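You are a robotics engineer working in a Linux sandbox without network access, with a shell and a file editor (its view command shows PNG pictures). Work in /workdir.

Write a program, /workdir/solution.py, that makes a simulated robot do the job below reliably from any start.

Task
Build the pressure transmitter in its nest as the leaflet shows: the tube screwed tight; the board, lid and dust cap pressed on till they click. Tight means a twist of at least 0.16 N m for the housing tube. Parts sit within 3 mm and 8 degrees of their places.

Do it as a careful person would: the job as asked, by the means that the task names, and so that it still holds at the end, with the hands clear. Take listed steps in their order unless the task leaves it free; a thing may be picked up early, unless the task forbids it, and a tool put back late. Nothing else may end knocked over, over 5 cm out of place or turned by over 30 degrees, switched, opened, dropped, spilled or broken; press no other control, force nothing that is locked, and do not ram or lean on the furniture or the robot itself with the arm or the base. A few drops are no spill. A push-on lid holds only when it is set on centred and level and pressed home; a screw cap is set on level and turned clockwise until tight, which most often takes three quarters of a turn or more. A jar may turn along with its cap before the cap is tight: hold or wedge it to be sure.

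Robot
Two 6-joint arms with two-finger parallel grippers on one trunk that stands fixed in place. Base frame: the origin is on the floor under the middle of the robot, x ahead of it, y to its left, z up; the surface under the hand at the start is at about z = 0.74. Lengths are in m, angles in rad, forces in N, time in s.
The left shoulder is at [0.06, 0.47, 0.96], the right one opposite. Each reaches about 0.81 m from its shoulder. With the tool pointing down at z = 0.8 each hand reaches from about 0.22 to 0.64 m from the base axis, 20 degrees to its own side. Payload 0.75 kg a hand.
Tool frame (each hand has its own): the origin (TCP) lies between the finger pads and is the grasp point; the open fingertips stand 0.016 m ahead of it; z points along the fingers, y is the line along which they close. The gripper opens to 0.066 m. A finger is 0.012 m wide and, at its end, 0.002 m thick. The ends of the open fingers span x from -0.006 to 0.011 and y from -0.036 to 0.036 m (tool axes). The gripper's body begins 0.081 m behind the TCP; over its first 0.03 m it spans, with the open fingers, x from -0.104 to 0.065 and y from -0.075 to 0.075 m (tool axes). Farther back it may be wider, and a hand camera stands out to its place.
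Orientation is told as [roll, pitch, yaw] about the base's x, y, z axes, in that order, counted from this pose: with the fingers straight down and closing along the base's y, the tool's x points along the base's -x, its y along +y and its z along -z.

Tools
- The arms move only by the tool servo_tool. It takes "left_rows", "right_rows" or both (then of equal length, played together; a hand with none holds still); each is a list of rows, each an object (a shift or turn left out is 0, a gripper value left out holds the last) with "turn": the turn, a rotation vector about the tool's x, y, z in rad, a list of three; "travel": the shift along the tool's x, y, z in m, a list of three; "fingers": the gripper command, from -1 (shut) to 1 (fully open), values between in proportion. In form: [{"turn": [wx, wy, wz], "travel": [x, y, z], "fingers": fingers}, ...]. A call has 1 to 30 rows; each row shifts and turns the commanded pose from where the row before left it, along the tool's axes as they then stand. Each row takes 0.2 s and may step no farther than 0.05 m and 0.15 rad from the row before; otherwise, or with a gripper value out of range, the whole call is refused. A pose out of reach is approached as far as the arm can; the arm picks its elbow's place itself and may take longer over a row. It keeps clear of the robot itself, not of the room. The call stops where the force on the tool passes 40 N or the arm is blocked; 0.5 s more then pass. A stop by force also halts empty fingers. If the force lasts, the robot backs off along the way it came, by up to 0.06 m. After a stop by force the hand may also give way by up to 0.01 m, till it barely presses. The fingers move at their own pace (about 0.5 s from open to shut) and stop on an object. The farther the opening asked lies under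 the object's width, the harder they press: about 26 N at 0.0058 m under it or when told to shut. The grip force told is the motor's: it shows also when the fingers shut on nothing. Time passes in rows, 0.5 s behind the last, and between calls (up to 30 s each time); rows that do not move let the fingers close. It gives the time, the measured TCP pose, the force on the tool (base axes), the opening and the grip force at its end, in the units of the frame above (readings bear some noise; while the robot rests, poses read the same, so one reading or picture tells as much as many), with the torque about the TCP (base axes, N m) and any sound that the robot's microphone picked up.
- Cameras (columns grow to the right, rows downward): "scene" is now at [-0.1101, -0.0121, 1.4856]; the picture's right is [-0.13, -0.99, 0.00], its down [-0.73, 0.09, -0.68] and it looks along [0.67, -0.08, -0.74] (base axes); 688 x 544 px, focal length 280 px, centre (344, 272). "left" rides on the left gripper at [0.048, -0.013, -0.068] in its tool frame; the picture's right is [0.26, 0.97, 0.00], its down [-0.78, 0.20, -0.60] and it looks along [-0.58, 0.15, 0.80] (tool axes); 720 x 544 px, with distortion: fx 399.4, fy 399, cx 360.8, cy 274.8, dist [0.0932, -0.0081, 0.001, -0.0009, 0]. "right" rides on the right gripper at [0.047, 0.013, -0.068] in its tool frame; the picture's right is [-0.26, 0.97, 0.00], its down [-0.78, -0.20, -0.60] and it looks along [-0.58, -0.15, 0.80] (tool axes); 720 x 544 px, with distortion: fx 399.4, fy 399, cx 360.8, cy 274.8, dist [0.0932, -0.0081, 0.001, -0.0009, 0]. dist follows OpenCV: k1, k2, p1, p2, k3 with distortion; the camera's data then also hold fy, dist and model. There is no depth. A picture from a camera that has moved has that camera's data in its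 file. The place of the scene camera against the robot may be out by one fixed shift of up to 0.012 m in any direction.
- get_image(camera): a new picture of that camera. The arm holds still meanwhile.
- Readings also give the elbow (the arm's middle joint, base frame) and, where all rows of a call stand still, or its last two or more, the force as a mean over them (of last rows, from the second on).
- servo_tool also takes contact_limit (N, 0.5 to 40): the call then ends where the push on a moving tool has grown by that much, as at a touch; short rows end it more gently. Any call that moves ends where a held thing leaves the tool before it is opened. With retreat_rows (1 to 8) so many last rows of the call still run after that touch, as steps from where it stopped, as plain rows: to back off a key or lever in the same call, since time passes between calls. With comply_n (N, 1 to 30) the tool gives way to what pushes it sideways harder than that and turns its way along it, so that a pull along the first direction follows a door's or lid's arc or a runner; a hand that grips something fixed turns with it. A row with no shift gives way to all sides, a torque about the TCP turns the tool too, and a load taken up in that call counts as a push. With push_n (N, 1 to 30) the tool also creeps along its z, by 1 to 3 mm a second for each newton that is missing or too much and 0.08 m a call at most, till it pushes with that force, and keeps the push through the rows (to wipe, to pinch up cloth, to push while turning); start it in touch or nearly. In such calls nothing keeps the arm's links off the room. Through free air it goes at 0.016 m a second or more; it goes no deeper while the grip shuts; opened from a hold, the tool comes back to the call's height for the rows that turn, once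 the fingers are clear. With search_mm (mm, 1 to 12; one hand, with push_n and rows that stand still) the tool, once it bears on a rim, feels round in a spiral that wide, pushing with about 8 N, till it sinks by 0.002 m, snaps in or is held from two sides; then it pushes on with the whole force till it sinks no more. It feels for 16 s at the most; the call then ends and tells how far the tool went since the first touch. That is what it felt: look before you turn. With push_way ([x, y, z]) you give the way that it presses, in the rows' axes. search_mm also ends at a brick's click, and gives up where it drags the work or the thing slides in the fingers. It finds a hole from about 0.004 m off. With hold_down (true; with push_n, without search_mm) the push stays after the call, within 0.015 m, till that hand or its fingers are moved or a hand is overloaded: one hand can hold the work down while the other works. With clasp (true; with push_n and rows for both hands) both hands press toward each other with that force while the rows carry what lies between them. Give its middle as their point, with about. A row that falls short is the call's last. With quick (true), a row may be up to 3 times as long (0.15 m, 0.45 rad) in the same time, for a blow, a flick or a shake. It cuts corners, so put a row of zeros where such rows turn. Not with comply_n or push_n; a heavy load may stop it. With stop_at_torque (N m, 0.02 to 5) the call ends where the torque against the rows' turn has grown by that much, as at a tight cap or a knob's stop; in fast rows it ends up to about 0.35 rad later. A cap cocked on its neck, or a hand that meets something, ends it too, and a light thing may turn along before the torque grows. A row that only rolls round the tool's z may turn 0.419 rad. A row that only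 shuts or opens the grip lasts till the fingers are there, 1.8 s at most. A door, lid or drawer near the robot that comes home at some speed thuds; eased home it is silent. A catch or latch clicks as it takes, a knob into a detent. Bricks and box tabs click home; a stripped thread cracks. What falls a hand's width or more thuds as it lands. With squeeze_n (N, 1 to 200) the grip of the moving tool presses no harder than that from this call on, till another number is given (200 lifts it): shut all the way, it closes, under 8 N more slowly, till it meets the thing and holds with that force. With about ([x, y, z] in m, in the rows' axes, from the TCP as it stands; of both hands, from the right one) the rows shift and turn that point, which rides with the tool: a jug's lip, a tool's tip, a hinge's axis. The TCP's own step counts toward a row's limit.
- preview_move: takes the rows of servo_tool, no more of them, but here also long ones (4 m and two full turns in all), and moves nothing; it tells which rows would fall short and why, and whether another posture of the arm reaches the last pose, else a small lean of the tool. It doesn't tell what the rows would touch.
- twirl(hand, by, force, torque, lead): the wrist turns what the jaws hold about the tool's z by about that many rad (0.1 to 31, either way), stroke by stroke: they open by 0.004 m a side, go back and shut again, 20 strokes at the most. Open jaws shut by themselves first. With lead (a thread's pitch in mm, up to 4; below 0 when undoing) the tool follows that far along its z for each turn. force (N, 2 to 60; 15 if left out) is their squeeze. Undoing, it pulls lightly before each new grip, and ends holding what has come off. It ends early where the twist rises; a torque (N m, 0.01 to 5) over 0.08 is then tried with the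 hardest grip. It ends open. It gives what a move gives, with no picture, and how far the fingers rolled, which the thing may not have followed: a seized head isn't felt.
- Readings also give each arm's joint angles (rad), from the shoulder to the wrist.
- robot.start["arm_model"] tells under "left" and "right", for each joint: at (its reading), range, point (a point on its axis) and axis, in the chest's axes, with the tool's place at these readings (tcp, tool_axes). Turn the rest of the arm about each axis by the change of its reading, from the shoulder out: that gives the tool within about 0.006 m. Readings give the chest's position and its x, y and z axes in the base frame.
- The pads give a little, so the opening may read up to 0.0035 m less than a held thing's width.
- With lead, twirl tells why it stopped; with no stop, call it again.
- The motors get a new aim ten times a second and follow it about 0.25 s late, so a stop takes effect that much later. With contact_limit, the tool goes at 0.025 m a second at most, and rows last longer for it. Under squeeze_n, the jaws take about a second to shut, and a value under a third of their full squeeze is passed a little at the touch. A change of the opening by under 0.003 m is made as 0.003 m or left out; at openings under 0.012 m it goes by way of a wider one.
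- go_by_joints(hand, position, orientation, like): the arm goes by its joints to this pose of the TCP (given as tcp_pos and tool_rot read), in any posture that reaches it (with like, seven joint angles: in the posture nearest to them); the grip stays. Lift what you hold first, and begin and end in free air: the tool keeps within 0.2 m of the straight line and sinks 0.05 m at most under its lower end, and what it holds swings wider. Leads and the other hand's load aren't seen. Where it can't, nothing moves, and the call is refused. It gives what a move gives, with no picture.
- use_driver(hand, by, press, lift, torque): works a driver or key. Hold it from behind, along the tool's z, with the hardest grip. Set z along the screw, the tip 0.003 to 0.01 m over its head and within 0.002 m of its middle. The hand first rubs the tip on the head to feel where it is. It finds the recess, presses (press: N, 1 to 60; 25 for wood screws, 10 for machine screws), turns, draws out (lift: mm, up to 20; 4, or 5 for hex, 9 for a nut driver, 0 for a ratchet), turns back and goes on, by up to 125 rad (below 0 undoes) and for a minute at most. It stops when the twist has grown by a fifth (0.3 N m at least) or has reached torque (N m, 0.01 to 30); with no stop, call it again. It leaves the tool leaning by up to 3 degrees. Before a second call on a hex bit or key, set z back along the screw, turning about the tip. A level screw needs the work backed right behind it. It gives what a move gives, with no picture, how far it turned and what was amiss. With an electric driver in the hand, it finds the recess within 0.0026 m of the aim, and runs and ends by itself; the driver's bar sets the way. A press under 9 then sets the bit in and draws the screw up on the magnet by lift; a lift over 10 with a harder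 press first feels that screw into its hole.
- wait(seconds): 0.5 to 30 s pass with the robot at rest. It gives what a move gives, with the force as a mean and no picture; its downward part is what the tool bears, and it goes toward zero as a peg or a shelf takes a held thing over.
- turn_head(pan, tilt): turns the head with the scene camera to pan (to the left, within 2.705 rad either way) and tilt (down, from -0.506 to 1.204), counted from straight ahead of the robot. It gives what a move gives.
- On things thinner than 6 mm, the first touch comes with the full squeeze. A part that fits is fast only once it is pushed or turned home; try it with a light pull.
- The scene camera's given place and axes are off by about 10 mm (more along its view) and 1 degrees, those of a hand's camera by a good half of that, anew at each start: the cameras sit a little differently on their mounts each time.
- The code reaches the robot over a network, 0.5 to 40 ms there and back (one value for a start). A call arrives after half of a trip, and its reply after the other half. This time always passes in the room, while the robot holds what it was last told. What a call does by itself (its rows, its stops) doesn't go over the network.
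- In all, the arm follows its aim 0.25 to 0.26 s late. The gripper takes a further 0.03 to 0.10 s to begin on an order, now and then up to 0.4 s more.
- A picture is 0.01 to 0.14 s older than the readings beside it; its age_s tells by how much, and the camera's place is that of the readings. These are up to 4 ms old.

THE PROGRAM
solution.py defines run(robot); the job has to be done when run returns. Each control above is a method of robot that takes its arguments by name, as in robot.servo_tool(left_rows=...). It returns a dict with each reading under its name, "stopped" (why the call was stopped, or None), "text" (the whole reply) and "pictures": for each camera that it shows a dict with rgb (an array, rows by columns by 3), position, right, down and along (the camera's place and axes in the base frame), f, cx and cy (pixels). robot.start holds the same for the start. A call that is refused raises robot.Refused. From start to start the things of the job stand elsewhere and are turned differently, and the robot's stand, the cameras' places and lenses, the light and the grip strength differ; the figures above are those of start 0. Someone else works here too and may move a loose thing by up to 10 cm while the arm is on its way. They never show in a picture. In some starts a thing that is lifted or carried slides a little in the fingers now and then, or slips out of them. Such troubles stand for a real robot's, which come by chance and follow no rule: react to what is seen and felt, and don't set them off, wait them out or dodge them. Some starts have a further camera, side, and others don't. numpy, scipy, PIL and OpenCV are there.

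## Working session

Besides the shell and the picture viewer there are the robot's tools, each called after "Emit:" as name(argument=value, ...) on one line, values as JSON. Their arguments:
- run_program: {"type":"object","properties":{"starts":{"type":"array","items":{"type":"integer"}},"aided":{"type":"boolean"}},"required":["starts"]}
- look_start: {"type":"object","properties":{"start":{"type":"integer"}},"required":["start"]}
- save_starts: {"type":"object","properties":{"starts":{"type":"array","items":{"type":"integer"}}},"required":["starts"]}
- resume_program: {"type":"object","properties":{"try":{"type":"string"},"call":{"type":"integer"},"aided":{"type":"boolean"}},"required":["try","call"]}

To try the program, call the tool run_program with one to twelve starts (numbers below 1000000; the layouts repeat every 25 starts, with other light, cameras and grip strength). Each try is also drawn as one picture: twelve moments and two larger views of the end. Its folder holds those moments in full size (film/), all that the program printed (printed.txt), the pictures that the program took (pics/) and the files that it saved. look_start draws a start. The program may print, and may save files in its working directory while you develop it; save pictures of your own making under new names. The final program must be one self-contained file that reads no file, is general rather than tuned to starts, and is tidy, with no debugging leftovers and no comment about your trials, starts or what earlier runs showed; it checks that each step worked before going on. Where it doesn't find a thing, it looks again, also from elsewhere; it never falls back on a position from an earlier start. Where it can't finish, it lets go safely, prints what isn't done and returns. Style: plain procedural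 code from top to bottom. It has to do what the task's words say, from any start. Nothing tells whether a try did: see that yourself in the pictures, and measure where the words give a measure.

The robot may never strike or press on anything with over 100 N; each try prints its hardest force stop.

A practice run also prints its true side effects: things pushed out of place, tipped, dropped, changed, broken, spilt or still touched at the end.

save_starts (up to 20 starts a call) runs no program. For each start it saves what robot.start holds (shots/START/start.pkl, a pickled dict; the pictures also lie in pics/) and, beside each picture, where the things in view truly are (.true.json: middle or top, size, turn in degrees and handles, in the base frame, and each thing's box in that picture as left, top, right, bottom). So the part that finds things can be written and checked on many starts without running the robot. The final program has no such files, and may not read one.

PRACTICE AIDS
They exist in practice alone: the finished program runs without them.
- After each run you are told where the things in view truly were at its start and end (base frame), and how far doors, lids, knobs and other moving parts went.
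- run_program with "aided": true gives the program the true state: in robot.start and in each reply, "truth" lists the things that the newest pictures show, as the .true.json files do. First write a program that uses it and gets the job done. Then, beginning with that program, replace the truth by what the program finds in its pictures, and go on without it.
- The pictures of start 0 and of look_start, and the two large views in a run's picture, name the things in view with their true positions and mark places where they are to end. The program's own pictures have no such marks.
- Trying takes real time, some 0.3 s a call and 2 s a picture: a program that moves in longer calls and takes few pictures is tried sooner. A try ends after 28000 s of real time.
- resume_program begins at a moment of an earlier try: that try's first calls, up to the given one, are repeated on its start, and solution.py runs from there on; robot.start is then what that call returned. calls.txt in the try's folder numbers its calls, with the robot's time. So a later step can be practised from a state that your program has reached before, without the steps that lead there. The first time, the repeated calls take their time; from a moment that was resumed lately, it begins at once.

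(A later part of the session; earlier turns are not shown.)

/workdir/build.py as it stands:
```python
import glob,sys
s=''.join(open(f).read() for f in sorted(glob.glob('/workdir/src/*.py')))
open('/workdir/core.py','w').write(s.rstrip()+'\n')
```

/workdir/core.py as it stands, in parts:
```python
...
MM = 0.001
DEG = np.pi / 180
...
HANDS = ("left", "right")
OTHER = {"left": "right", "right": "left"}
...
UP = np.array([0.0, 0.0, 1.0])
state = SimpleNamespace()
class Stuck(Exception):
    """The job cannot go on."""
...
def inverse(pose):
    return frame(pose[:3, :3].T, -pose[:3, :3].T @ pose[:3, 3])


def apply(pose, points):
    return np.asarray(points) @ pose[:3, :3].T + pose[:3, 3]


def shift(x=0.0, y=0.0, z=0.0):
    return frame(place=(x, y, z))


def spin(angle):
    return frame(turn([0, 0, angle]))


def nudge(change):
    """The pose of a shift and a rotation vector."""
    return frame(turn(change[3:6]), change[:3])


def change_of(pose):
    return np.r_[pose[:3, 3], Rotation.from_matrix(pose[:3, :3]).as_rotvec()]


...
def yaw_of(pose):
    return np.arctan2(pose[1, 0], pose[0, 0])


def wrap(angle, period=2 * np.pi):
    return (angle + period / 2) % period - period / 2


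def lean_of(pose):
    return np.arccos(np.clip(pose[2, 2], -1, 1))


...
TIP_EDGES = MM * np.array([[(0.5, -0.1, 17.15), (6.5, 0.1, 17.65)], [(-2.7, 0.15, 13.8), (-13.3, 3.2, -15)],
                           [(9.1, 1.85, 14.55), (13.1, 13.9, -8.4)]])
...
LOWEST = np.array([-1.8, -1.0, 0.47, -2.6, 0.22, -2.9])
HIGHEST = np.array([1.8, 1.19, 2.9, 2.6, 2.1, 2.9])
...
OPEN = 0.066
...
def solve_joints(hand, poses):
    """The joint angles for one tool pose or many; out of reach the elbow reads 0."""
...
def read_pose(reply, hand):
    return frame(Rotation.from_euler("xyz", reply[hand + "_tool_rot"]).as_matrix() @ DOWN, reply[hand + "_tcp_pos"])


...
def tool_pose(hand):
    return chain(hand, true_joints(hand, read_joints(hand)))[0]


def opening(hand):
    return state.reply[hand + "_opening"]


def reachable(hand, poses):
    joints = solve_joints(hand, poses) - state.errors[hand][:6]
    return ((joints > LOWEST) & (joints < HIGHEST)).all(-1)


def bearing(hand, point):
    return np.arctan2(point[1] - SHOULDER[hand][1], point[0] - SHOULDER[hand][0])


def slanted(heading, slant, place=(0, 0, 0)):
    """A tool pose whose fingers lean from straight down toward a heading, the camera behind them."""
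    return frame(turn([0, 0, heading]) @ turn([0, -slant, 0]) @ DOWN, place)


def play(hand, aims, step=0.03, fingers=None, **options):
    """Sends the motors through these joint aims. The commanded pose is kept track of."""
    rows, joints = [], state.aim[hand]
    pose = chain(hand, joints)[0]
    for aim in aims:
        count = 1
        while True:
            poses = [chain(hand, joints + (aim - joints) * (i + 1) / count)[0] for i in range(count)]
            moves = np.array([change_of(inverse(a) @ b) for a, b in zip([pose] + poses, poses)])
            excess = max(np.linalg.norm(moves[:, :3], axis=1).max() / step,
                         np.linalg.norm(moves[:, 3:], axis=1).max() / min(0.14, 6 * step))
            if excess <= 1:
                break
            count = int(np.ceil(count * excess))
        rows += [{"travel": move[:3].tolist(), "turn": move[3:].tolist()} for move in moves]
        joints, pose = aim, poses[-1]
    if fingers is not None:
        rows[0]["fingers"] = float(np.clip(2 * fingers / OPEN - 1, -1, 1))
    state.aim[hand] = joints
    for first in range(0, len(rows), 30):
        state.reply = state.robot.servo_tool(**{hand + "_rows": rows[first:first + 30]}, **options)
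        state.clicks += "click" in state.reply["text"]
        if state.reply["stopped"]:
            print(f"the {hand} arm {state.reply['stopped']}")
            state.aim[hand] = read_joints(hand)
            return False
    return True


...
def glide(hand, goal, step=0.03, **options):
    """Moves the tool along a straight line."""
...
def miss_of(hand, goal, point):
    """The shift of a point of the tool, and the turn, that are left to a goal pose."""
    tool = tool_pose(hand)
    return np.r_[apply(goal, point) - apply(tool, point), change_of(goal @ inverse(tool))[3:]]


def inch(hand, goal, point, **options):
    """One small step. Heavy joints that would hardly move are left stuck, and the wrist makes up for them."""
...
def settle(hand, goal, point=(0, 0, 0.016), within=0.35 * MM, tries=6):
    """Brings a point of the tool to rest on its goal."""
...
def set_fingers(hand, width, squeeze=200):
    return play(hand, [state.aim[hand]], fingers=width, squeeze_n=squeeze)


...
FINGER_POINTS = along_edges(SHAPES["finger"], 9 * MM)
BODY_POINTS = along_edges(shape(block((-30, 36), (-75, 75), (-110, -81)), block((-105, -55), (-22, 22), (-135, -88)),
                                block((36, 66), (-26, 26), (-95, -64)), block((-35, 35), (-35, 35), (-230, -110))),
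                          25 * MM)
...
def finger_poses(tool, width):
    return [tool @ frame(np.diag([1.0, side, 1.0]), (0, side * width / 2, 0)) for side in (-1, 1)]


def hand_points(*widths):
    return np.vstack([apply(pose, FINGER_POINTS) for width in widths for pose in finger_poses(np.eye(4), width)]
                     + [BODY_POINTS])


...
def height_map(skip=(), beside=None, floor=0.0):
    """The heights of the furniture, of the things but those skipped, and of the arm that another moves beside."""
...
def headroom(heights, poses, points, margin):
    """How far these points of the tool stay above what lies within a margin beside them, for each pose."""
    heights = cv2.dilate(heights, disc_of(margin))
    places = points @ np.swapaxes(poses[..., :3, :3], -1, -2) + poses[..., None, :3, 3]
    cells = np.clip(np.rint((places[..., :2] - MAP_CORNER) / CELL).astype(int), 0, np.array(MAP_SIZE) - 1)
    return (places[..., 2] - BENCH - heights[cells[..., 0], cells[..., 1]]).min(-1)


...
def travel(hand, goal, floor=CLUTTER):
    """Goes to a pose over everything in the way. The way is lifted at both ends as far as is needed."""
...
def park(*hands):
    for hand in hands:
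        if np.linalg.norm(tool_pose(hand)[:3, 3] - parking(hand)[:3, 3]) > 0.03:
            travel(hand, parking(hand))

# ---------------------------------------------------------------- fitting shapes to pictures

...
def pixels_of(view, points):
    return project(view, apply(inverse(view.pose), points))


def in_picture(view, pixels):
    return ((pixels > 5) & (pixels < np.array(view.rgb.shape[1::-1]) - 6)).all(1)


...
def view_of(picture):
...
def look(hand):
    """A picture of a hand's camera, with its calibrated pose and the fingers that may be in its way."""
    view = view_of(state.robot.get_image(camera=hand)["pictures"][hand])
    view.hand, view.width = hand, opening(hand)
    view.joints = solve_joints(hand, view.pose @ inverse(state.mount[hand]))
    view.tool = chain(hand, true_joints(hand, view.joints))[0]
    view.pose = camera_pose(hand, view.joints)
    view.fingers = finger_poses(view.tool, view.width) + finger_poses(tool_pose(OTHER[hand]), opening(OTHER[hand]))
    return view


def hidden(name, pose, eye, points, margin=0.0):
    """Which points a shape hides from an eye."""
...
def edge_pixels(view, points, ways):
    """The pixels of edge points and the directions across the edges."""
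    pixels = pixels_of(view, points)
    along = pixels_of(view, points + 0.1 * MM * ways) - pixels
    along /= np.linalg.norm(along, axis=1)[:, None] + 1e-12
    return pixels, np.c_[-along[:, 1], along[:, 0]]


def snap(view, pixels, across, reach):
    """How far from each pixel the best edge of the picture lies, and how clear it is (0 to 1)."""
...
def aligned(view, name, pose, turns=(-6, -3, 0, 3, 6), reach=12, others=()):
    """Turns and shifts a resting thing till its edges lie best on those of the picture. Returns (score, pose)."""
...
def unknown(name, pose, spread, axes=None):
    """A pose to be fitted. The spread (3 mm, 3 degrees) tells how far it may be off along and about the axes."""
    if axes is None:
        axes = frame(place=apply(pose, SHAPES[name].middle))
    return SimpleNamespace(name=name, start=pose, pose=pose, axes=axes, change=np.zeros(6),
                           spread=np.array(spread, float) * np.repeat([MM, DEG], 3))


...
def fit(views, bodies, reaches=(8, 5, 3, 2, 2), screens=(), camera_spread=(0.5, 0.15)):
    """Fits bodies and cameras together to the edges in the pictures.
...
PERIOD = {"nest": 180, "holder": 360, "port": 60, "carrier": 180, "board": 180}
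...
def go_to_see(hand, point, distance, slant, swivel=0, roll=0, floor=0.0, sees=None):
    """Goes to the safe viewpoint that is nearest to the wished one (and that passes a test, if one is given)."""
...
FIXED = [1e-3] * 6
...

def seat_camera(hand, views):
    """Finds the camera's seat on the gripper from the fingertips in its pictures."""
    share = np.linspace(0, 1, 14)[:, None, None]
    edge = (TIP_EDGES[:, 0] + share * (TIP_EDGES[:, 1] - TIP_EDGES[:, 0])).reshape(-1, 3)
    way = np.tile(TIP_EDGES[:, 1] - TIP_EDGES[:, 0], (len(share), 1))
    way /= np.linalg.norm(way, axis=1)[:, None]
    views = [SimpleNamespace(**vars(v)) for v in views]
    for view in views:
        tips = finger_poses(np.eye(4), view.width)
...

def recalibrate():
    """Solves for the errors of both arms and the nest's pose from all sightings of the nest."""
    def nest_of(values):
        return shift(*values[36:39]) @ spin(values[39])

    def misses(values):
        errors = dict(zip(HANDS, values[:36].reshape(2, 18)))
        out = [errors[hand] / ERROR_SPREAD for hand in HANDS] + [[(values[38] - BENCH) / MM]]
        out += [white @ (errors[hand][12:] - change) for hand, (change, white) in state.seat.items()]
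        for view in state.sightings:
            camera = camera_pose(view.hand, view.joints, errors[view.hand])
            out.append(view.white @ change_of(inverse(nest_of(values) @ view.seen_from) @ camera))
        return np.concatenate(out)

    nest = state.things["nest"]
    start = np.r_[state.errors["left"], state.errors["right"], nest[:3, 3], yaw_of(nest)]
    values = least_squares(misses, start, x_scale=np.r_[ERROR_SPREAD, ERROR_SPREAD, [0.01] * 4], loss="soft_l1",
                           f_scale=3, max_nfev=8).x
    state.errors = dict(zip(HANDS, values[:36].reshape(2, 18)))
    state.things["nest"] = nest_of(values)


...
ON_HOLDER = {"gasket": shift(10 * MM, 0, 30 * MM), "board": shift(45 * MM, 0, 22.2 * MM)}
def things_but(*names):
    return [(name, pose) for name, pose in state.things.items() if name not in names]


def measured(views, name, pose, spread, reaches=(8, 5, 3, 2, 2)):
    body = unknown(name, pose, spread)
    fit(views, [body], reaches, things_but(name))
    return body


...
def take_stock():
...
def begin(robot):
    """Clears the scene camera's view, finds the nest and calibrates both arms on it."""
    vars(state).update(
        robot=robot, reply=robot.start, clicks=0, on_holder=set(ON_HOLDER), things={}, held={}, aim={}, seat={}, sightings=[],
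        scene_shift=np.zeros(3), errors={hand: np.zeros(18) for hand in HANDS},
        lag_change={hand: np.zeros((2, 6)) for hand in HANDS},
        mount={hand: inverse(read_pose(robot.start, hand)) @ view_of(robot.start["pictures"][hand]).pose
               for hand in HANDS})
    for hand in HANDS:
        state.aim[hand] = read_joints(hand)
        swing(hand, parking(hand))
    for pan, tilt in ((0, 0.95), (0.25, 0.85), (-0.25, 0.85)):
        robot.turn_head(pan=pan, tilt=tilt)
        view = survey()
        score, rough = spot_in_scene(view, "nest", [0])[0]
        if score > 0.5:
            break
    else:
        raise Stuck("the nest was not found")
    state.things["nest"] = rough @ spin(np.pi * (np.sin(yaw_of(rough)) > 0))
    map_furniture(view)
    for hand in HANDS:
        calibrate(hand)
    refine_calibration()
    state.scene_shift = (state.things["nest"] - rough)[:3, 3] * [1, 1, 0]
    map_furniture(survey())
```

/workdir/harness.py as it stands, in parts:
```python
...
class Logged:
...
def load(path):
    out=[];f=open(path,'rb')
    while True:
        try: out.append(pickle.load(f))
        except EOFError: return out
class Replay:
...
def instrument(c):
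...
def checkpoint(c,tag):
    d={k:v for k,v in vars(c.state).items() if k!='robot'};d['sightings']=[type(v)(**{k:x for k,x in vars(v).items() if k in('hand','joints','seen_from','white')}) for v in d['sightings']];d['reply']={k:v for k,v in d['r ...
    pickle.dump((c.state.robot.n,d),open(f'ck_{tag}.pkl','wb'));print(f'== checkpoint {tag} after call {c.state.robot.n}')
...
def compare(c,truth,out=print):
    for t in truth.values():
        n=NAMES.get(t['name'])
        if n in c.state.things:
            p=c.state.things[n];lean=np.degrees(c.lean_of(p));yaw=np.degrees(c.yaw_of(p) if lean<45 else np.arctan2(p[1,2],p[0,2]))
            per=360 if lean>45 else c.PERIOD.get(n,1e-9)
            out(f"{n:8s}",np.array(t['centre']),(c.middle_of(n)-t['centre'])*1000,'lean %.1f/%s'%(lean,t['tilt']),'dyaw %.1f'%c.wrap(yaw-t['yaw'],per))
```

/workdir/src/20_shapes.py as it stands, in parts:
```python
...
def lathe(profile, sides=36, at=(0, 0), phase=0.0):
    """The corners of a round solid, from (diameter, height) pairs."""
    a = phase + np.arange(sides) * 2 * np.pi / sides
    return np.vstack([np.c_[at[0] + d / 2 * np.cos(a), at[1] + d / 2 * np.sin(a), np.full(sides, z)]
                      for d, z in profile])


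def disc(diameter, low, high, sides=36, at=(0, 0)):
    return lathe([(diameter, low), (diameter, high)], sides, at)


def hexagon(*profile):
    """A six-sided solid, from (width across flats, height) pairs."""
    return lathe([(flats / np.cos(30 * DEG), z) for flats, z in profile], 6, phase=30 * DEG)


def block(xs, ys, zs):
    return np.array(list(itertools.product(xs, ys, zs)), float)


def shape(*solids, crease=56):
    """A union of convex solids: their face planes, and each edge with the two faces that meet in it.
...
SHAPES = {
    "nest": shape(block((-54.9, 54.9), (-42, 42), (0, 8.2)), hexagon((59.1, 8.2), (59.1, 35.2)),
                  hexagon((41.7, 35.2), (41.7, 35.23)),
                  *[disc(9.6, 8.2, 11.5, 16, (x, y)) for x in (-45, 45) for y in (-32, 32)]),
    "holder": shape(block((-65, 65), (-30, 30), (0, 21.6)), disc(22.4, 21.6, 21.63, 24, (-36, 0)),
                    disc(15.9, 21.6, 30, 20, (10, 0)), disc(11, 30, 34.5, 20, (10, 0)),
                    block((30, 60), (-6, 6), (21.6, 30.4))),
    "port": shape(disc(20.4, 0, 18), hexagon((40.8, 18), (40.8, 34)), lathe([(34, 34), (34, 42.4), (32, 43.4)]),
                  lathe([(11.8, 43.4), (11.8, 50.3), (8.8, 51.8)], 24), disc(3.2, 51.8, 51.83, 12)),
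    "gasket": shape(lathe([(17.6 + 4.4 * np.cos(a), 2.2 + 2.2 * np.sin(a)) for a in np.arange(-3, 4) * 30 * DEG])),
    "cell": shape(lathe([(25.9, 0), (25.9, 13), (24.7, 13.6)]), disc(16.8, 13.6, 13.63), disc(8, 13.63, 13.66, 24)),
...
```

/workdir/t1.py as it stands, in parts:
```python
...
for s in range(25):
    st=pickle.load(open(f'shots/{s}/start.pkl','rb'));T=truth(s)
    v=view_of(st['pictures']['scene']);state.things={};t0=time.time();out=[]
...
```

```bash
cd /workdir && python3 - <<'E'
s=open('src/20_shapes.py').read()
a=s.index('    "port": shape(');b=s.index('    "gasket"')
s=s[:a]+'''    "port": shape(disc(20.8, 0, 18), hexagon((39.4, 18), (41.4, 19), (41.4, 32.9), (39.4, 33.9)),
                  lathe([(34, 33.9), (34, 42.9), (32, 43.9)]), lathe([(12.2, 43.9), (12.2, 50.4), (9.2, 51.9)], 24),
                  disc(2.6, 51.9, 51.93, 12), crease=40),
'''+s[b:]
open('src/20_shapes.py','w').write(s)
s=open('src/35_room.py').read()
s=s.replace('''def hand_points(*widths):
    return np.vstack([apply(pose, FINGER_POINTS) for width in widths for pose in finger_poses(np.eye(4), width)]
                     + [BODY_POINTS])
''','''def finger_points(*widths):
    return np.vstack([apply(pose, FINGER_POINTS) for width in widths for pose in finger_poses(np.eye(4), width)])


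def hand_points(width):
    return np.vstack([finger_points(width), BODY_POINTS])
''')
open('src/35_room.py','w').write(s)
E
cat > src/70_plan.py <<'E'

# ---------------------------------------------------------------- choosing grips

def part(base, rise, entry, height, width, squeeze=200, fit=None):
    return SimpleNamespace(base=base, rise=rise * MM, entry=entry * MM, height=height * MM, width=width * MM,
                           squeeze=squeeze, fit=None if fit is None else fit * MM)


# In the leaflet's order. Each part sits on its base, its origin this much higher (rise); it is clear of the base when
# lifted by its entry. It is gripped at a height, across a width. A push fit meets its base so far above its seat.
PARTS = {
    "port": part("nest", rise=10.7, entry=25, height=31, width=41),
    "gasket": part("port", rise=43.9, entry=8, height=4.2, width=22, squeeze=3),
    "cell": part("port", rise=46, entry=6, height=8, width=26),
    "carrier": part("cell", rise=8, entry=6, height=7, width=32),
    "board": part("carrier", rise=11, entry=14, height=31, width=1.6, fit=2),
    "tube": part("port", rise=34, entry=70, height=62, width=40),
    "lid": part("tube", rise=73, entry=7, height=12.5, width=40, fit=2),
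    "cap": part("lid", rise=16.2, entry=12.5, height=10, width=17.5, fit=2),
}
PINCH = np.array([3.5, 0, 14]) * MM
GAP = 11 * MM


def seat_of(name):
    """Where a part belongs: upright on the axis of its base, and turned like the nest (the board like its carrier)."""
    base = state.things[PARTS[name].base]
    place = apply(base, [0, 0, PARTS[name].rise + PARTS[name].entry / 2]) - UP * PARTS[name].entry / 2
    yaw = yaw_of(state.things["nest"])
    if name == "board":
        yaw += wrap(yaw_of(base) - yaw, np.pi)
    return shift(*place) @ spin(yaw)


def turns_of(name):
    """The turns about its axis with which a part may be seated."""
    return np.arange(0, 360, {"board": 360}.get(name, PERIOD.get(name, 15))) * DEG


def grips_of(name):
    """The tool poses, in the part's frame, in which the fingers can hold it."""
    step, first = {"board": (180, 0), "port": (30, 0)}.get(name, (15, 0))
    return np.array([slanted(azimuth * DEG, slant * DEG, (0, 0, PARTS[name].height)) @ shift(*-PINCH)
                     for azimuth in range(first, 360, step) for slant in range(-180, 180, 6)])


def width_of(name, grip):
    across = SHAPES[name].corners @ grip[:3, 1]
    return PARTS[name].width if name != "port" else np.ptp(across) - 0.4 * MM


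def strain(hand, poses):
    """How awkward tool poses are for an arm; without bounds if it cannot take them and lift from them."""
    joints = solve_joints(hand, poses) - state.errors[hand][:6]
    spare = np.minimum(joints - LOWEST, HIGHEST - joints)
    slant = np.arccos(np.clip(-poses[..., 2, 2], -1, 1))
    cost = ((slant / 0.5) ** 2 + (joints[..., 3] / 0.9) ** 2 + (joints[..., 5] / 1.5) ** 2
            + (np.maximum(0.3 - spare, 0) ** 2).sum(-1) * 20)
    fits = (spare > 0.04).all(-1) & reachable(hand, shift(z=0.04) @ poses) & (slant < 70 * DEG)
    return np.where(fits, cost, np.inf)


def grip_costs(hand, name, pose, grips, skip=()):
    """What each grip costs on a part in this pose: the arm's strain, and the lack of room for the hand."""
    poses = pose @ grips
    cost = strain(hand, poses) + np.where(np.abs(poses[..., 2, 1]) < 0.12, 0, np.inf)
    able = np.isfinite(cost)
    if able.any():
        width = PARTS[name].width + 6 * MM * (name == "port" and lean_of(pose.reshape(-1, 4, 4)[0]) > 0.5)
        heights, fingers = height_map((name, *skip)), finger_points(width, width + GAP)
        near, far = (headroom(heights, poses[able], fingers, margin) for margin in (2 * MM, 6 * MM))
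        body = headroom(heights, poses[able], BODY_POINTS, 8 * MM)
        back = inverse_all(grips)
        own = np.broadcast_to(body_clear(name, grips), cost.shape)[able]
        cost[able] += np.where((near > 0.3 * MM) & (body > 5 * MM) & own, 0, np.inf) + 1.5 * (far < 0)
    return cost


def body_clear(name, grips):
    """Whether the gripper's body stays clear of the part that it holds."""
    return np.array([apply(inverse(grip), SHAPES[name].corners)[:, 2].min() > -0.058 for grip in grips])


def plan_move(name, start, goals, hands=HANDS):
    """The cheapest way to take a part from a pose to one of the goals: (cost, hand, grip, goal)."""
    grips, best = grips_of(name), (np.inf, None, None, None)
    for hand in hands:
        costs = grip_costs(hand, name, start, grips)
        able = np.isfinite(costs)
        if able.any():
            costs = costs[able] + 1.3 * grip_costs(hand, name, goals[:, None], grips[able])
            goal, grip = np.unravel_index(costs.argmin(), costs.shape)
            if costs[goal, grip] < best[0]:
                best = costs[goal, grip], hand, grips[able][grip], goals[goal]
    return best


def seats_of(name):
    return np.array([seat_of(name) @ spin(angle) for angle in turns_of(name)])
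E
sed -i '/back = inverse_all/d' src/70_plan.py
cat > src/80_handle.py <<'E'

# ---------------------------------------------------------------- picking up and setting down

def nearest_turn(name, goal, pose):
    """The goal, turned about its axis as near to a pose as the part's symmetry allows."""
    turned = change_of(inverse(goal) @ pose)[5]
    return goal @ spin(turned - (wrap(turned, PERIOD[name] * DEG) if name in PERIOD else 0))


def resight(view, name):
    """Measures a resting part again from close by. Tells whether it is still there."""
    if name in state.on_holder:
        holder = unknown("holder", state.things["holder"], (3, 3, 2, 0.4, 0.4, 2))
        fit([view], [holder], screens=things_but("holder"))
        if holder.support < 0.5:
            return False
        state.things["holder"] = holder.pose
        for rider in state.on_holder:
            state.things[rider] = holder.pose @ ON_HOLDER[rider]
        body = measured([view], name, state.things[name], (0.7, 0.7, 0.3, 1, 1, 1.5), (4, 3, 2, 2))
    else:
        pose = aligned(view, name, state.things[name], (0,), 16, things_but(name))[1]
        body = measured([view], name, pose, (3, 3, 1.2, 0.7, 0.7, 4 * (name in PERIOD or lean_of(pose) > 0.1) + 0.01))
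    if body.support < 0.45 or body.count < 30:
        return False
    state.things[name] = body.pose
    return True


def holding(hand):
    name, in_tool = state.held[hand]
    return abs(opening(hand) - state.gripped[hand]) < max(2.5 * MM, 0.2 * state.gripped[hand])


def pick(hand, name, grip):
    """Takes a part with a grip and lifts it. Tells whether it is in the fingers."""
    def above(room):
        tool = state.things[name] @ grip
        top = apply(state.things[name], SHAPES[name].corners)[:, 2].max()
        return shift(z=top + room - apply(tool, PINCH)[2]) @ tool

    width = width_of(name, grip)
    park(OTHER[hand])
    set_fingers(hand, min(OPEN, width + 0.036))
    if not travel(hand, above(0.045)):
        raise Stuck(f"there is no free way to the {name}")
    for room in (0.045, 0.012):
        if room < 0.02:
            heights = height_map((name,))
            wide = headroom(heights, above(room), finger_points(opening(hand)), 5 * MM) > 4 * MM
            set_fingers(hand, opening(hand) if wide else width + GAP)
            glide(hand, above(room), 0.01)
        if not resight(look(hand), name):
            return False
    set_fingers(hand, width + GAP)
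    settle(hand, above(0.012), PINCH, 0.6 * MM)
    goal = state.things[name] @ grip
    if not (glide(hand, shift(z=2 * MM) @ goal, 0.008) and settle(hand, goal, PINCH, 0.5 * MM)):
        return False
    set_fingers(hand, 0, PARTS[name].squeeze)
    tool = tool_pose(hand)
    in_tool = inverse(tool) @ state.things[name]
    if not -4.5 * MM < opening(hand) - width < 2 * MM:
        set_fingers(hand, width + GAP)
        glide(hand, above(0.03), 0.01)
        return False
    in_tool[1, 3] -= apply(in_tool, [0, 0, PARTS[name].height])[1]
    state.held[hand], state.gripped[hand] = (name, in_tool), opening(hand)
    del state.things[name]
    state.on_holder.discard(name)
    glide(hand, shift(z=0.02) @ tool, 0.005)
    return holding(hand)


def watch(worker, point):
    """Brings the other hand's camera to where it sees a point past the working hand."""
    hand, tool = OTHER[worker], tool_pose(worker)
    fingers = finger_poses(tool, opening(worker))
    points = point + block((-1, 1), (-1, 1), (-1, 0.3)) * 8 * MM
    across = np.arctan2(tool[1, 0], tool[0, 0]) - bearing(hand, point)

    def sees(pose):
        eye = (pose @ state.mount[hand])[:3, 3]
        screens = [("finger", finger) for finger in fingers] + things_but("nest", *state.built)
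        return np.any([hidden(name, place, eye, points) for name, place in screens], 0).mean() < 0.2

    set_fingers(hand, OPEN)
    swivel = np.clip(wrap(across, np.pi) / DEG, -15, 15)
    return (go_to_see(hand, point, 0.08, 32, swivel, floor=0.03, sees=sees)
            or go_to_see(hand, point, 0.08, 32, swivel, floor=0.03))


def fit_stack(views, body, reaches):
    """Fits a part together with the nest and the parts in it, which tie the cameras to each other."""
    shown = [name for name in state.built if name != body.name]
    stack = [unknown(name, state.things[name], (0.25, 0.25, 0.2, 0.2, 0.2, 1)) for name in shown]
    nest = unknown("nest", state.things["nest"], FIXED)
    fit(views, [body, nest] + stack, reaches, things_but("nest", body.name, *shown), camera_spread=(0.8, 0.25))
    for member in stack:
        state.things[member.name] = member.pose
    return body


def gauge(hand):
    """Measures the held part against the stack with both cameras, and notes how it sits in the fingers."""
    name, in_tool = state.held[hand]
    views = [look(hand), look(OTHER[hand])]
    tool = views[0].tool
    body = unknown(name, tool @ in_tool, (2, 1, 2, 1.5, 4, 1.5), tool @ shift(*PINCH))
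    fit_stack(views, body, (8, 6, 4, 3, 2, 2))
    if body.support > 0.45:
        state.held[hand] = name, inverse(tool) @ body.pose
    return body.support > 0.45


def held_pose(hand):
    return tool_pose(hand) @ state.held[hand][1]


def tool_for(hand, pose):
    """The tool pose that brings the held part to a pose."""
    name, in_tool = state.held[hand]
    return nearest_turn(name, pose, held_pose(hand)) @ inverse(in_tool)


def lower(hand, goal, point, step=1.5 * MM):
    """Lowers the tool along the upright through a goal till it is there or rests on something.

    Returns how far above the goal it has stopped.
    """
    left = -miss_of(hand, goal, point)[2]
    while left > 0.3 * MM:
        lag_change = state.lag_change[hand].copy()
        wanted = min(step, max(left, MM))
        moved = inch(hand, shift(z=left - wanted) @ goal, point)
        before, left = left, -miss_of(hand, goal, point)[2]
        if not moved or before - left < 0.3 * wanted:
            state.lag_change[hand] = lag_change
            break
    return left


def let_go(hand, lift):
    name, _ = state.held[hand]
    state.things[name] = held_pose(hand)
    del state.held[hand]
    set_fingers(hand, min(OPEN, opening(hand) + GAP))
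    glide(hand, shift(z=lift) @ tool_pose(hand), 0.008)
E
sed -i 's/things={}, held={}/things={}, built=[], held={}, gripped={}/' src/90_run.py
cat > solution.py <<'E'
import sys; sys.path.insert(0,'/workdir')
import core as c, harness as H, numpy as np, time
def run(robot):
    r=H.Logged(robot)
    c.begin(r)
    H.checkpoint(c,'cal')
    H.instrument(c)
    c.take_stock()
    H.checkpoint(c,'stock')
    H.compare(c,r.truth,H.log)
E
python3 build.py && python3 -c "import core"
```

```text
(no output)
```

Emit:
run_program(starts=[1,8,20,13], aided=true)

```text
start 1: the program ran to its end; ended at 98 s after 59 calls; force stops 0; side effects: none; picture: runs/011_start1/film.png
truly, at the start (base frame, m): pressure port middle [0.543, 0.083, 0.766], turned -62.0 degrees; sealing gasket middle [0.438, 0.134, 0.772], turned -91.0 degrees; measuring cell middle [0.451, 0.256, 0.747], turned -76.0 degrees; board carrier middle [0.513, -0.044, 0.752], turned 55.0 degrees; circuit board middle [0.438, 0.099, 0.781], turned -91.0 degrees; housing tube middle [0.414, -0.259, 0.761], turned -66.0 degrees; connector lid middle [0.445, -0.16, 0.754], turned 113.0 degrees; dust cap middle [0.515, -0.115, 0.748], turned 138.0 degrees; parts holder middle [0.438, 0.144, 0.757], turned -91.0 degrees
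truly, at the end (base frame, m): pressure port middle [0.543, 0.083, 0.766], turned -62.0 degrees; sealing gasket middle [0.438, 0.134, 0.772], turned -91.0 degrees; measuring cell middle [0.451, 0.256, 0.747], turned -76.0 degrees; board carrier middle [0.513, -0.044, 0.752], turned 55.0 degrees; circuit board middle [0.438, 0.099, 0.781], turned -91.0 degrees; housing tube middle [0.414, -0.259, 0.761], turned -66.0 degrees; connector lid middle [0.445, -0.16, 0.754], turned 113.0 degrees; dust cap middle [0.515, -0.115, 0.748], turned 138.0 degrees; transmitter leaflet middle [0.712, -0.105, 0.873], turned -88.0 degrees; parts holder middle [0.438, 0.144, 0.757], turned -91.0 degrees
== checkpoint cal after call 43
== checkpoint stock after call 59

start 8: the program crashed; ended at 35 s after 23 calls; force stops 0; side effects: none; picture: runs/011_start8/film.png
truly, at the start (base frame, m): pressure port middle [0.251, 0.208, 0.764], turned 75.0 degrees; sealing gasket middle [0.379, 0.185, 0.772], turned -64.0 degrees; measuring cell middle [0.341, 0.02, 0.747], turned 51.0 degrees; board carrier middle [0.339, 0.33, 0.752], turned -67.0 degrees; circuit board middle [0.394, 0.153, 0.781], turned -64.0 degrees; housing tube middle [0.541, -0.104, 0.761], turned -55.0 degrees; connector lid middle [0.534, 0.01, 0.754], turned -133.0 degrees; dust cap middle [0.497, -0.198, 0.748], turned -172.0 degrees; parts holder middle [0.374, 0.194, 0.757], turned -64.0 degrees; transmitter leaflet middle [0.738, 0.064, 0.873], turned -81.0 degrees
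truly, at the end (base frame, m): pressure port middle [0.251, 0.208, 0.764], turned 75.0 degrees; sealing gasket middle [0.379, 0.185, 0.772], turned -64.0 degrees; measuring cell middle [0.341, 0.02, 0.747], turned 51.0 degrees; board carrier middle [0.339, 0.33, 0.752], turned -67.0 degrees; circuit board middle [0.394, 0.153, 0.781], turned -64.0 degrees; housing tube middle [0.541, -0.104, 0.761], turned -55.0 degrees; connector lid middle [0.534, 0.01, 0.754], turned -133.0 degrees; dust cap middle [0.497, -0.198, 0.748], turned -172.0 degrees; parts holder middle [0.374, 0.194, 0.757], turned -64.0 degrees
Traceback (most recent call last):
  File "solution.py", line 5, in run
    c.begin(r)
    ~~~~~~~^^^
  File "/workdir/core.py", line 1287, in begin
    calibrate(hand)
    ~~~~~~~~~^^^^^^
  File "/workdir/core.py", line 904, in calibrate
    raise Stuck(f"the {hand} arm could not be calibrated on the nest")
core.Stuck: the left arm could not be calibrated on the nest

start 20: the program crashed; ended at 35 s after 23 calls; force stops 0; side effects: none; picture: runs/011_start20/film.png
truly, at the start (base frame, m): pressure port middle [0.485, 0.198, 0.76], turned 79.0 degrees; sealing gasket middle [0.575, 0.212, 0.772], turned -63.0 degrees; measuring cell middle [0.556, -0.085, 0.747], turned 99.0 degrees; board carrier middle [0.492, 0.098, 0.752], turned 154.0 degrees; circuit board middle [0.59, 0.18, 0.781], turned -63.0 degrees; housing tube middle [0.39, -0.008, 0.761], turned -146.0 degrees; connector lid middle [0.485, -0.12, 0.754], turned -60.0 degrees; dust cap middle [0.465, -0.178, 0.748], turned -88.0 degrees; parts holder middle [0.57, 0.221, 0.757], turned -63.0 degrees
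truly, at the end (base frame, m): pressure port middle [0.485, 0.198, 0.76], turned 79.0 degrees; sealing gasket middle [0.575, 0.212, 0.772], turned -63.0 degrees; measuring cell middle [0.556, -0.085, 0.747], turned 99.0 degrees; board carrier middle [0.492, 0.098, 0.752], turned 154.0 degrees; circuit board middle [0.59, 0.18, 0.781], turned -63.0 degrees; housing tube middle [0.39, -0.008, 0.761], turned -146.0 degrees; connector lid middle [0.485, -0.12, 0.754], turned -60.0 degrees; dust cap middle [0.465, -0.178, 0.748], turned -88.0 degrees; parts holder middle [0.57, 0.221, 0.757], turned -63.0 degrees
Traceback (most recent call last):
  File "solution.py", line 5, in run
    c.begin(r)
    ~~~~~~~^^^
  File "/workdir/core.py", line 1287, in begin
    calibrate(hand)
    ~~~~~~~~~^^^^^^
  File "/workdir/core.py", line 904, in calibrate
    raise Stuck(f"the {hand} arm could not be calibrated on the nest")
core.Stuck: the left arm could not be calibrated on the nest

start 13: the program crashed; ended at 36 s after 23 calls; force stops 0; side effects: none; picture: runs/011_start13/film.png
truly, at the start (base frame, m): pressure port middle [0.463, -0.098, 0.766], turned 123.0 degrees; sealing gasket middle [0.512, 0.231, 0.772], turned -113.0 degrees; measuring cell middle [0.543, 0.109, 0.747], turned -1.0 degrees; board carrier middle [0.422, 0.131, 0.752], turned 180.0 degrees; circuit board middle [0.498, 0.199, 0.781], turned -113.0 degrees; housing tube middle [0.372, -0.063, 0.761], turned 108.0 degrees; connector lid middle [0.588, -0.16, 0.754], turned 118.0 degrees; dust cap middle [0.592, -0.021, 0.748], turned -72.0 degrees; parts holder middle [0.516, 0.24, 0.757], turned -113.0 degrees
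truly, at the end (base frame, m): pressure port middle [0.463, -0.098, 0.766], turned 123.0 degrees; sealing gasket middle [0.512, 0.231, 0.772], turned -113.0 degrees; measuring cell middle [0.543, 0.109, 0.747], turned -1.0 degrees; board carrier middle [0.422, 0.131, 0.752], turned 180.0 degrees; circuit board middle [0.498, 0.199, 0.781], turned -113.0 degrees; housing tube middle [0.372, -0.063, 0.761], turned 108.0 degrees; connector lid middle [0.588, -0.16, 0.754], turned 118.0 degrees; dust cap middle [0.592, -0.021, 0.748], turned -72.0 degrees; parts holder middle [0.516, 0.24, 0.757], turned -113.0 degrees
Traceback (most recent call last):
  File "solution.py", line 5, in run
    c.begin(r)
    ~~~~~~~^^^
  File "/workdir/core.py", line 1287, in begin
    calibrate(hand)
    ~~~~~~~~~^^^^^^
  File "/workdir/core.py", line 904, in calibrate
    raise Stuck(f"the {hand} arm could not be calibrated on the nest")
core.Stuck: the left arm could not be calibrated on the nest
```

```bash
cd /workdir; for d in runs/011_*; do echo $d; cat $d/log.txt; done
```

```text
runs/011_start1
port     [0.54 0.08 0.77] [ 4.63  2.23 -1.54] lean 0.2/0 dyaw 0.6
gasket   [0.44 0.13 0.77] [ 4.27  2.03 -0.74] lean 0.3/0 dyaw -0.0
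cell     [0.45 0.26 0.75] [ 3.73  1.97 -0.97] lean 0.2/0 dyaw -0.0
carrier  [ 0.51 -0.04  0.75] [3.95 0.72 0.17] lean 0.1/0 dyaw 0.2
board    [0.44 0.1  0.78] [ 4.19  2.05 -0.85] lean 0.3/0 dyaw 0.9
tube     [ 0.41 -0.26  0.76] [ 6.49  1.03 -2.17] lean 90.5/91 dyaw 0.1
lid      [ 0.45 -0.16  0.75] [ 6.24  1.79 -1.13] lean 0.6/0 dyaw 0.0
cap      [ 0.52 -0.12  0.75] [2.52 0.22 0.15] lean 0.0/0 dyaw 0.0
holder   [0.44 0.14 0.76] [ 4.34  1.99 -0.71] lean 0.3/0 dyaw 0.9
runs/011_start13
runs/011_start20
runs/011_start8cat: runs/011_start13/log.txt: No such file or directory
cat: runs/011_start20/log.txt: No such file or directory
cat: runs/011_start8/log.txt: No such file or directory
```

```bash
cd /workdir && cat > t2.py <<'E'
import core as c, harness as H, numpy as np, sys,pickle,cv2
sc=c.seat_camera;ims=[]
def s2(hand,views):
    ok=sc(hand,views);print('seat',ok,len(views),c.state.errors[hand][12:]*1000)
    if len(views)>2:
      for v in views[:4]:
        w=type(v)(**vars(v));w.pose=c.state.mount[hand]@c.nudge(c.state.errors[hand][12:]);o=[]
        for tip in c.finger_poses(np.eye(4),v.width):
            for e in c.TIP_EDGES:
                P=c.apply(tip,np.linspace(*e,12));W=np.tile(P[1]-P[0],(12,1));W/=np.linalg.norm(W[0]);off,cl=c.snap(w,*c.edge_pixels(w,P,W),6);o.append(np.median(off))
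        print('  ',v.width,np.array(o))
    return ok
c.seat_camera=s2
for s in sys.argv[1:]:
    r=H.Replay(f'runs/011_start{s}/replies.pkl')
    try: c.begin(r)
    except BaseException as e: print(e,len(c.state.sightings))
E
python3 t2.py 8 20 13 1
```

```text
seat True 2 [ -1.75  -8.35   8.99 -10.23   6.05  -3.14]
seat False 9 [-1.84 -8.04  8.7  -4.2   5.51 -2.17]
   0.03 [-0.82  1.29  1.7  -0.94  0.51 -0.09]
   0.0659 [-1.4   1.76  1.74 -0.44  0.28 -0.5 ]
   0.0659 [-1.37  1.67  1.77 -0.44  0.24 -0.52]
   0.0659 [-1.38  1.67  1.77 -0.44  0.24 -0.52]
the left arm could not be calibrated on the nest 7
seat True 2 [ 3.2  -0.72 11.17 -0.37 -1.12  4.99]
seat False 9 [ 3.21 -0.77 10.94  3.31 -0.21  5.47]
   0.0301 [ 0.11  0.54  2.57 -0.42 -0.47 -1.86]
   0.0661 [-0.27  1.06  2.78  0.18 -1.07 -2.32]
   0.0661 [-0.32  1.01  2.82  0.17 -1.07 -2.3 ]
   0.0661 [-0.32  1.05  2.84  0.14 -1.07 -2.33]
the left arm could not be calibrated on the nest 7
seat True 2 [-3.37 -4.24 10.79 -1.21  2.53 -5.66]
seat False 9 [-3.28 -3.92 10.45  4.91 -0.27 -5.27]
   0.0299 [-1.    1.38  1.64 -0.8   0.37 -0.42]
   0.0659 [-1.64  1.75  1.64 -0.61  0.35 -0.63]
   0.0659 [-1.55  1.73  1.69 -0.63  0.32 -0.68]
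   0.0659 [-1.52  1.71  1.93 -0.64  0.32 -0.66]
the left arm could not be calibrated on the nest 7
seat True 2 [ 4.4   2.32  3.44  1.53  3.14 -5.1 ]
seat True 9 [ 4.29  2.44  3.44  2.88  4.2  -4.58]
   0.03 [ 0.14  0.16  0.13 -0.3   0.13  0.37]
   0.0659 [-0.02 -0.09  0.01  0.25 -0.03  0.07]
   0.0659 [ 0.02 -0.12  0.02  0.27  0.06 -0.02]
   0.0659 [-0.01 -0.1   0.01  0.11 -0.01 -0.06]
seat True 2 [-3.77  3.79  1.72  4.57 -0.82  7.3 ]
seat True 9 [-3.66  3.95  1.74  6.65 -1.89  6.68]
   0.03 [ 0.28 -0.12 -0.34 -0.23 -0.17 -0.19]
   0.0659 [-0.04  0.01  0.04  0.02  0.03 -0.06]
   0.0659 [-0.05  0.07  0.02  0.04 -0.01 -0.03]
   0.0659 [-0.04  0.01  0.    0.05  0.05  0.06]
```

```bash
cd /workdir && cat > fing3.py <<'E'
import core as c, harness as H, numpy as np, sys,pickle,cv2,glob
from scipy.optimize import least_squares
from scipy.sparse import lil_matrix
G={}
for s in range(25):
    st=pickle.load(open(f'shots/{s}/start.pkl','rb'))
    for h in c.HANDS:
        v=c.view_of(st['pictures'][h]);v.width=st[h+'_opening'];G[s,h]=dict(mount=c.inverse(c.read_pose(st,h))@v.pose,views=[v])
done=set()
for d in sorted(glob.glob('runs/009*')+glob.glob('runs/01[01]*')):
    s=int(d.split('start')[1])
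    if s in done: continue
    done.add(s);L=H.load(d+'/replies.pkl');n={h:0 for h in c.HANDS}
    for k,kw,r in L:
        if k=='servo_tool': rep=r
        if k=='get_image' and kw['camera']!='scene' and n[kw['camera']]<3:
            h=kw['camera'];n[h]+=1;v=c.view_of(r['pictures'][h]);v.width=rep[h+'_opening'];G[s,h]['views'].insert(len(G[s,h]['views'])-1,v)
keys=[]
for k,g in G.items():
    c.state.mount={k[1]:g['mount']};c.state.seat={};c.state.errors={k[1]:np.zeros(18)}
    src=open('core.py').read()
    exec(src[src.index('def seat_camera'):src.index('def recalibrate')].replace('< 0.6','< 0.2'),vars(c))
    if c.seat_camera(k[1],g['views']): g['seat']=np.r_[c.state.errors[k[1]][12:],0];keys.append(k)
print(len(keys))
E=c.TIP_EDGES.copy();FS=float(sys.argv[1])
def cam(g,v,x):
    w=type(v)(**vars(v));w.pose=g['mount']@c.nudge(x[:6]);w.focal=v.focal*(1+x[6]);return w
sh=np.linspace(0,1,10)[:,None,None]
def pts(E,v):
    e=(E[:,0]+sh*(E[:,1]-E[:,0])).reshape(-1,3);w=np.tile(E[:,1]-E[:,0],(10,1));w/=np.linalg.norm(w,axis=1)[:,None]
    T=c.finger_poses(np.eye(4),v.width);return np.vstack([c.apply(t,e) for t in T]),np.vstack([w@t[:3,:3].T for t in T])
X=np.array([G[k]['seat'] for k in keys])
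for reach in (5,4,3,2):
    obs=[]
    for i,k in enumerate(keys):
        for v in G[k]['views']:
            w=cam(G[k],v,X[i]);P,W=pts(E,v);px,ac=c.edge_pixels(w,P,W);o,cl=c.snap(w,px,ac,reach);obs.append((i,v,px+ac*o[:,None],ac,cl*c.in_picture(w,px)))
    sp=np.r_[.005,.005,.007,.012,.012,.012,FS];Es=np.array([.0002,.003,.003])[:,None,None]
    def f(z):
        E=z[:18].reshape(3,2,3);X=z[18:].reshape(-1,7)
        return np.concatenate([((c.pixels_of(cam(G[keys[i]],v,X[i]),pts(E,v)[0])-t)*ac).sum(1)*cl for i,v,t,ac,cl in obs]+[(X/sp).ravel()*.5,((E-c.TIP_EDGES)/Es).ravel()])
    S=lil_matrix((len(obs)*60+X.size+18,18+X.size),dtype=int)
    for j,o in enumerate(obs): S[j*60:j*60+60,:18]=1;S[j*60:j*60+60,18+7*o[0]:25+7*o[0]]=1
    for j in range(X.size): S[len(obs)*60+j,18+j]=1
    for j in range(18): S[len(obs)*60+X.size+j,j]=1
    r=least_squares(f,np.r_[E.ravel(),X.ravel()],jac_sparsity=S,x_scale='jac',loss='soft_l1',f_scale=.5,max_nfev=25,tr_options=dict(atol=1e-9,btol=1e-9,maxiter=2000))
    E=r.x[:18].reshape(3,2,3);X=r.x[18:].reshape(-1,7);res=r.fun[:len(obs)*60];print(reach,r.cost,np.median(np.abs(res[res!=0])),np.mean(np.abs(res)>1))
print(E*1000)
for h in c.HANDS:
    Y=X[[k[1]==h for k in keys]]*1000;print(h,Y.mean(0),Y.std(0))
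for i,k in enumerate(keys):
    if len(G[k]['views'])>1: print(k,X[i]*1000,np.array([np.sqrt(np.mean(res[j*60:j*60+60]**2)) for j,o in enumerate(obs) if o[0]==i]))
E
python3 fing3.py 1e-5 > v/f1.txt & python3 fing3.py 0.02 > v/f2.txt; wait; cat v/f1.txt v/f2.txt
```

```text
50
5 361.1731520134158 0.09728856622026016 0.04894736842105263
4 228.816553744519 0.08274169279913525 0.026491228070175437
3 180.38622120809083 0.07668047446015924 0.018245614035087718
2 125.58400885436885 0.07114701455053678 0.016666666666666666
[[[  0.5   -0.13  17.28]
  [  6.49  -0.02  17.45]]

 [[ -3.14   0.22  14.49]
  [-10.95   2.29  -6.99]]

 [[ 13.04  12.46  -8.04]
  [ 13.55  13.68 -10.71]]]
left [ 0.85 -0.34  3.32  1.5   0.82 -0.64 -0.  ] [ 4.23  3.86  5.51 13.97  8.08  7.74  0.  ]
right [-0.03 -0.63  0.15 -5.23 -0.32 -1.63 -0.  ] [ 4.34  3.81  2.92 22.06  4.56  9.93  0.  ]
(1, 'left') [ 4.58  2.89  3.9   4.37  0.05 -3.76 -0.  ] [0.18 0.3  0.31 0.31]
(1, 'right') [-3.88  4.33  2.14  6.71  1.67  6.44 -0.  ] [0.18 0.3  0.31 0.32]
(2, 'left') [ 3.26  7.66  5.45 -0.14 -5.42 -9.45  0.  ] [0.16 0.27 0.26 0.27]
(2, 'right') [ 1.33 -1.34  4.77 -5.63 -2.32  1.68  0.  ] [0.21 0.16 0.18 0.32]
(4, 'left') [-4.54 -3.75 -0.64  1.3   3.33 -5.62  0.  ] [0.23 0.14 0.13 0.13]
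(4, 'right') [ 3.44 -1.23 -0.12  5.   -0.84 -7.72  0.  ] [0.25 0.24 0.26 0.27]
(5, 'left') [-1.3   2.95 -2.74  3.11 -7.27  2.3   0.  ] [0.21 0.26 0.26 0.25]
(5, 'right') [ 3.17  5.82  2.76  2.52  1.47 -8.6   0.  ] [0.25 0.12 0.12 0.17]
(8, 'left') [-1.82 -7.63  9.38 -4.81  5.81 -1.61  0.  ] [0.22 0.17 0.16 0.17]
(9, 'left') [ 2.33 -0.01  0.9  -1.56 -4.41  8.31 -0.  ] [0.17 0.3  0.3  0.3 ]
(9, 'right') [ -4.51   1.53  -0.35 -23.28 -12.57 -14.81  -0.  ] [0.39 0.13 0.18 0.49]
(13, 'left') [ -1.82  -1.47   8.97  30.86 -20.12  -1.19   0.  ] [0.39 0.16 0.45 0.16]
(19, 'left') [  1.54  -1.91 -10.51  -6.42   2.35   5.59  -0.  ] [0.19 0.24 0.24 0.25]
(19, 'right') [ 6.47 -5.21 -1.97  0.8  -2.33  1.88 -0.  ] [0.26 0.14 0.13 0.21]
(20, 'left') [ 3.17 -0.02 11.66  5.78 -1.84  6.62 -0.  ] [0.23 0.15 0.25 0.16]
50
5 333.5930674698752 0.095416204025085 0.0387719298245614
4 512.151642723331 0.18228861956778913 0.08087719298245614
3 188.88456824346235 0.08683960664284873 0.01456140350877193
2 134.85997526471368 0.08035578761215767 0.009649122807017544
[[[  0.5   -0.06  17.24]
  [  6.51   0.06  17.55]]

 [[ -9.43   1.9   -2.86]
  [-13.27   3.01 -13.65]]

 [[  8.2    3.07  14.82]
  [ 13.53  14.23 -11.19]]]
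left [ 0.53 -0.3   2.37 -0.06  1.71 -3.19  2.  ] [ 4.24  3.74  4.96  6.61 17.14  8.5   5.28]
right [ -0.31  -0.41   0.78  -4.35   4.5   -0.29 -16.88] [ 4.71  3.28  6.88 28.45 25.59 12.69 65.38]
(1, 'left') [ 4.26  2.86  3.38  3.92  3.41 -4.79  4.23] [0.19 0.1  0.16 0.1 ]
(1, 'right') [-3.73  4.31  1.83  6.71  0.18  6.99  1.84] [0.23 0.14 0.17 0.29]
(2, 'left') [  3.04   7.5    4.64  -2.86  -3.15 -10.76   7.8 ] [0.17 0.1  0.12 0.12]
(2, 'right') [ 1.52 -1.38  4.38 -6.5  -4.24  2.46  3.1 ] [0.15 0.1  0.12 0.21]
(4, 'left') [-4.8  -3.71 -1.78  0.51  5.71 -6.93 11.25] [0.17 0.08 0.08 0.16]
(4, 'right') [ 3.75 -1.13 -1.2   5.29 -3.99 -6.5  10.43] [0.24 0.1  0.63 0.09]
(5, 'left') [-1.59  3.01 -3.82  3.01 -4.45  1.2  10.14] [0.17 0.07 0.09 0.08]
(5, 'right') [ 3.25  5.74  1.52  0.    0.83 -7.5  12.97] [0.2  0.11 0.2  0.11]
(8, 'left') [-1.96 -7.66  9.28 -5.02  7.38 -2.16 -0.34] [0.2  0.08 0.11 0.23]
(9, 'left') [ 2.04  0.06 -0.05 -1.21 -1.38  7.18  9.26] [0.17 0.08 0.08 0.2 ]
(9, 'right') [  -7.62   -6.63   28.62 -139.28   29.47  -19.71 -327.64] [0.68 0.35 0.4  0.31]
(13, 'left') [-3.54 -3.6  10.54  2.89  3.18 -4.91  6.7 ] [0.17 0.11 0.11 0.13]
(19, 'left') [  1.36  -1.92 -10.65  -6.5    4.01   4.97  -0.43] [0.19 0.12 0.11 0.09]
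(19, 'right') [ 6.48 -5.21 -1.72  1.76 -2.52  1.7  -4.37] [0.44 0.14 0.19 0.16]
(20, 'left') [ 3.16 -0.36 11.51  0.06 -2.22  5.31 -0.22] [0.24 0.11 0.12 0.13]
```

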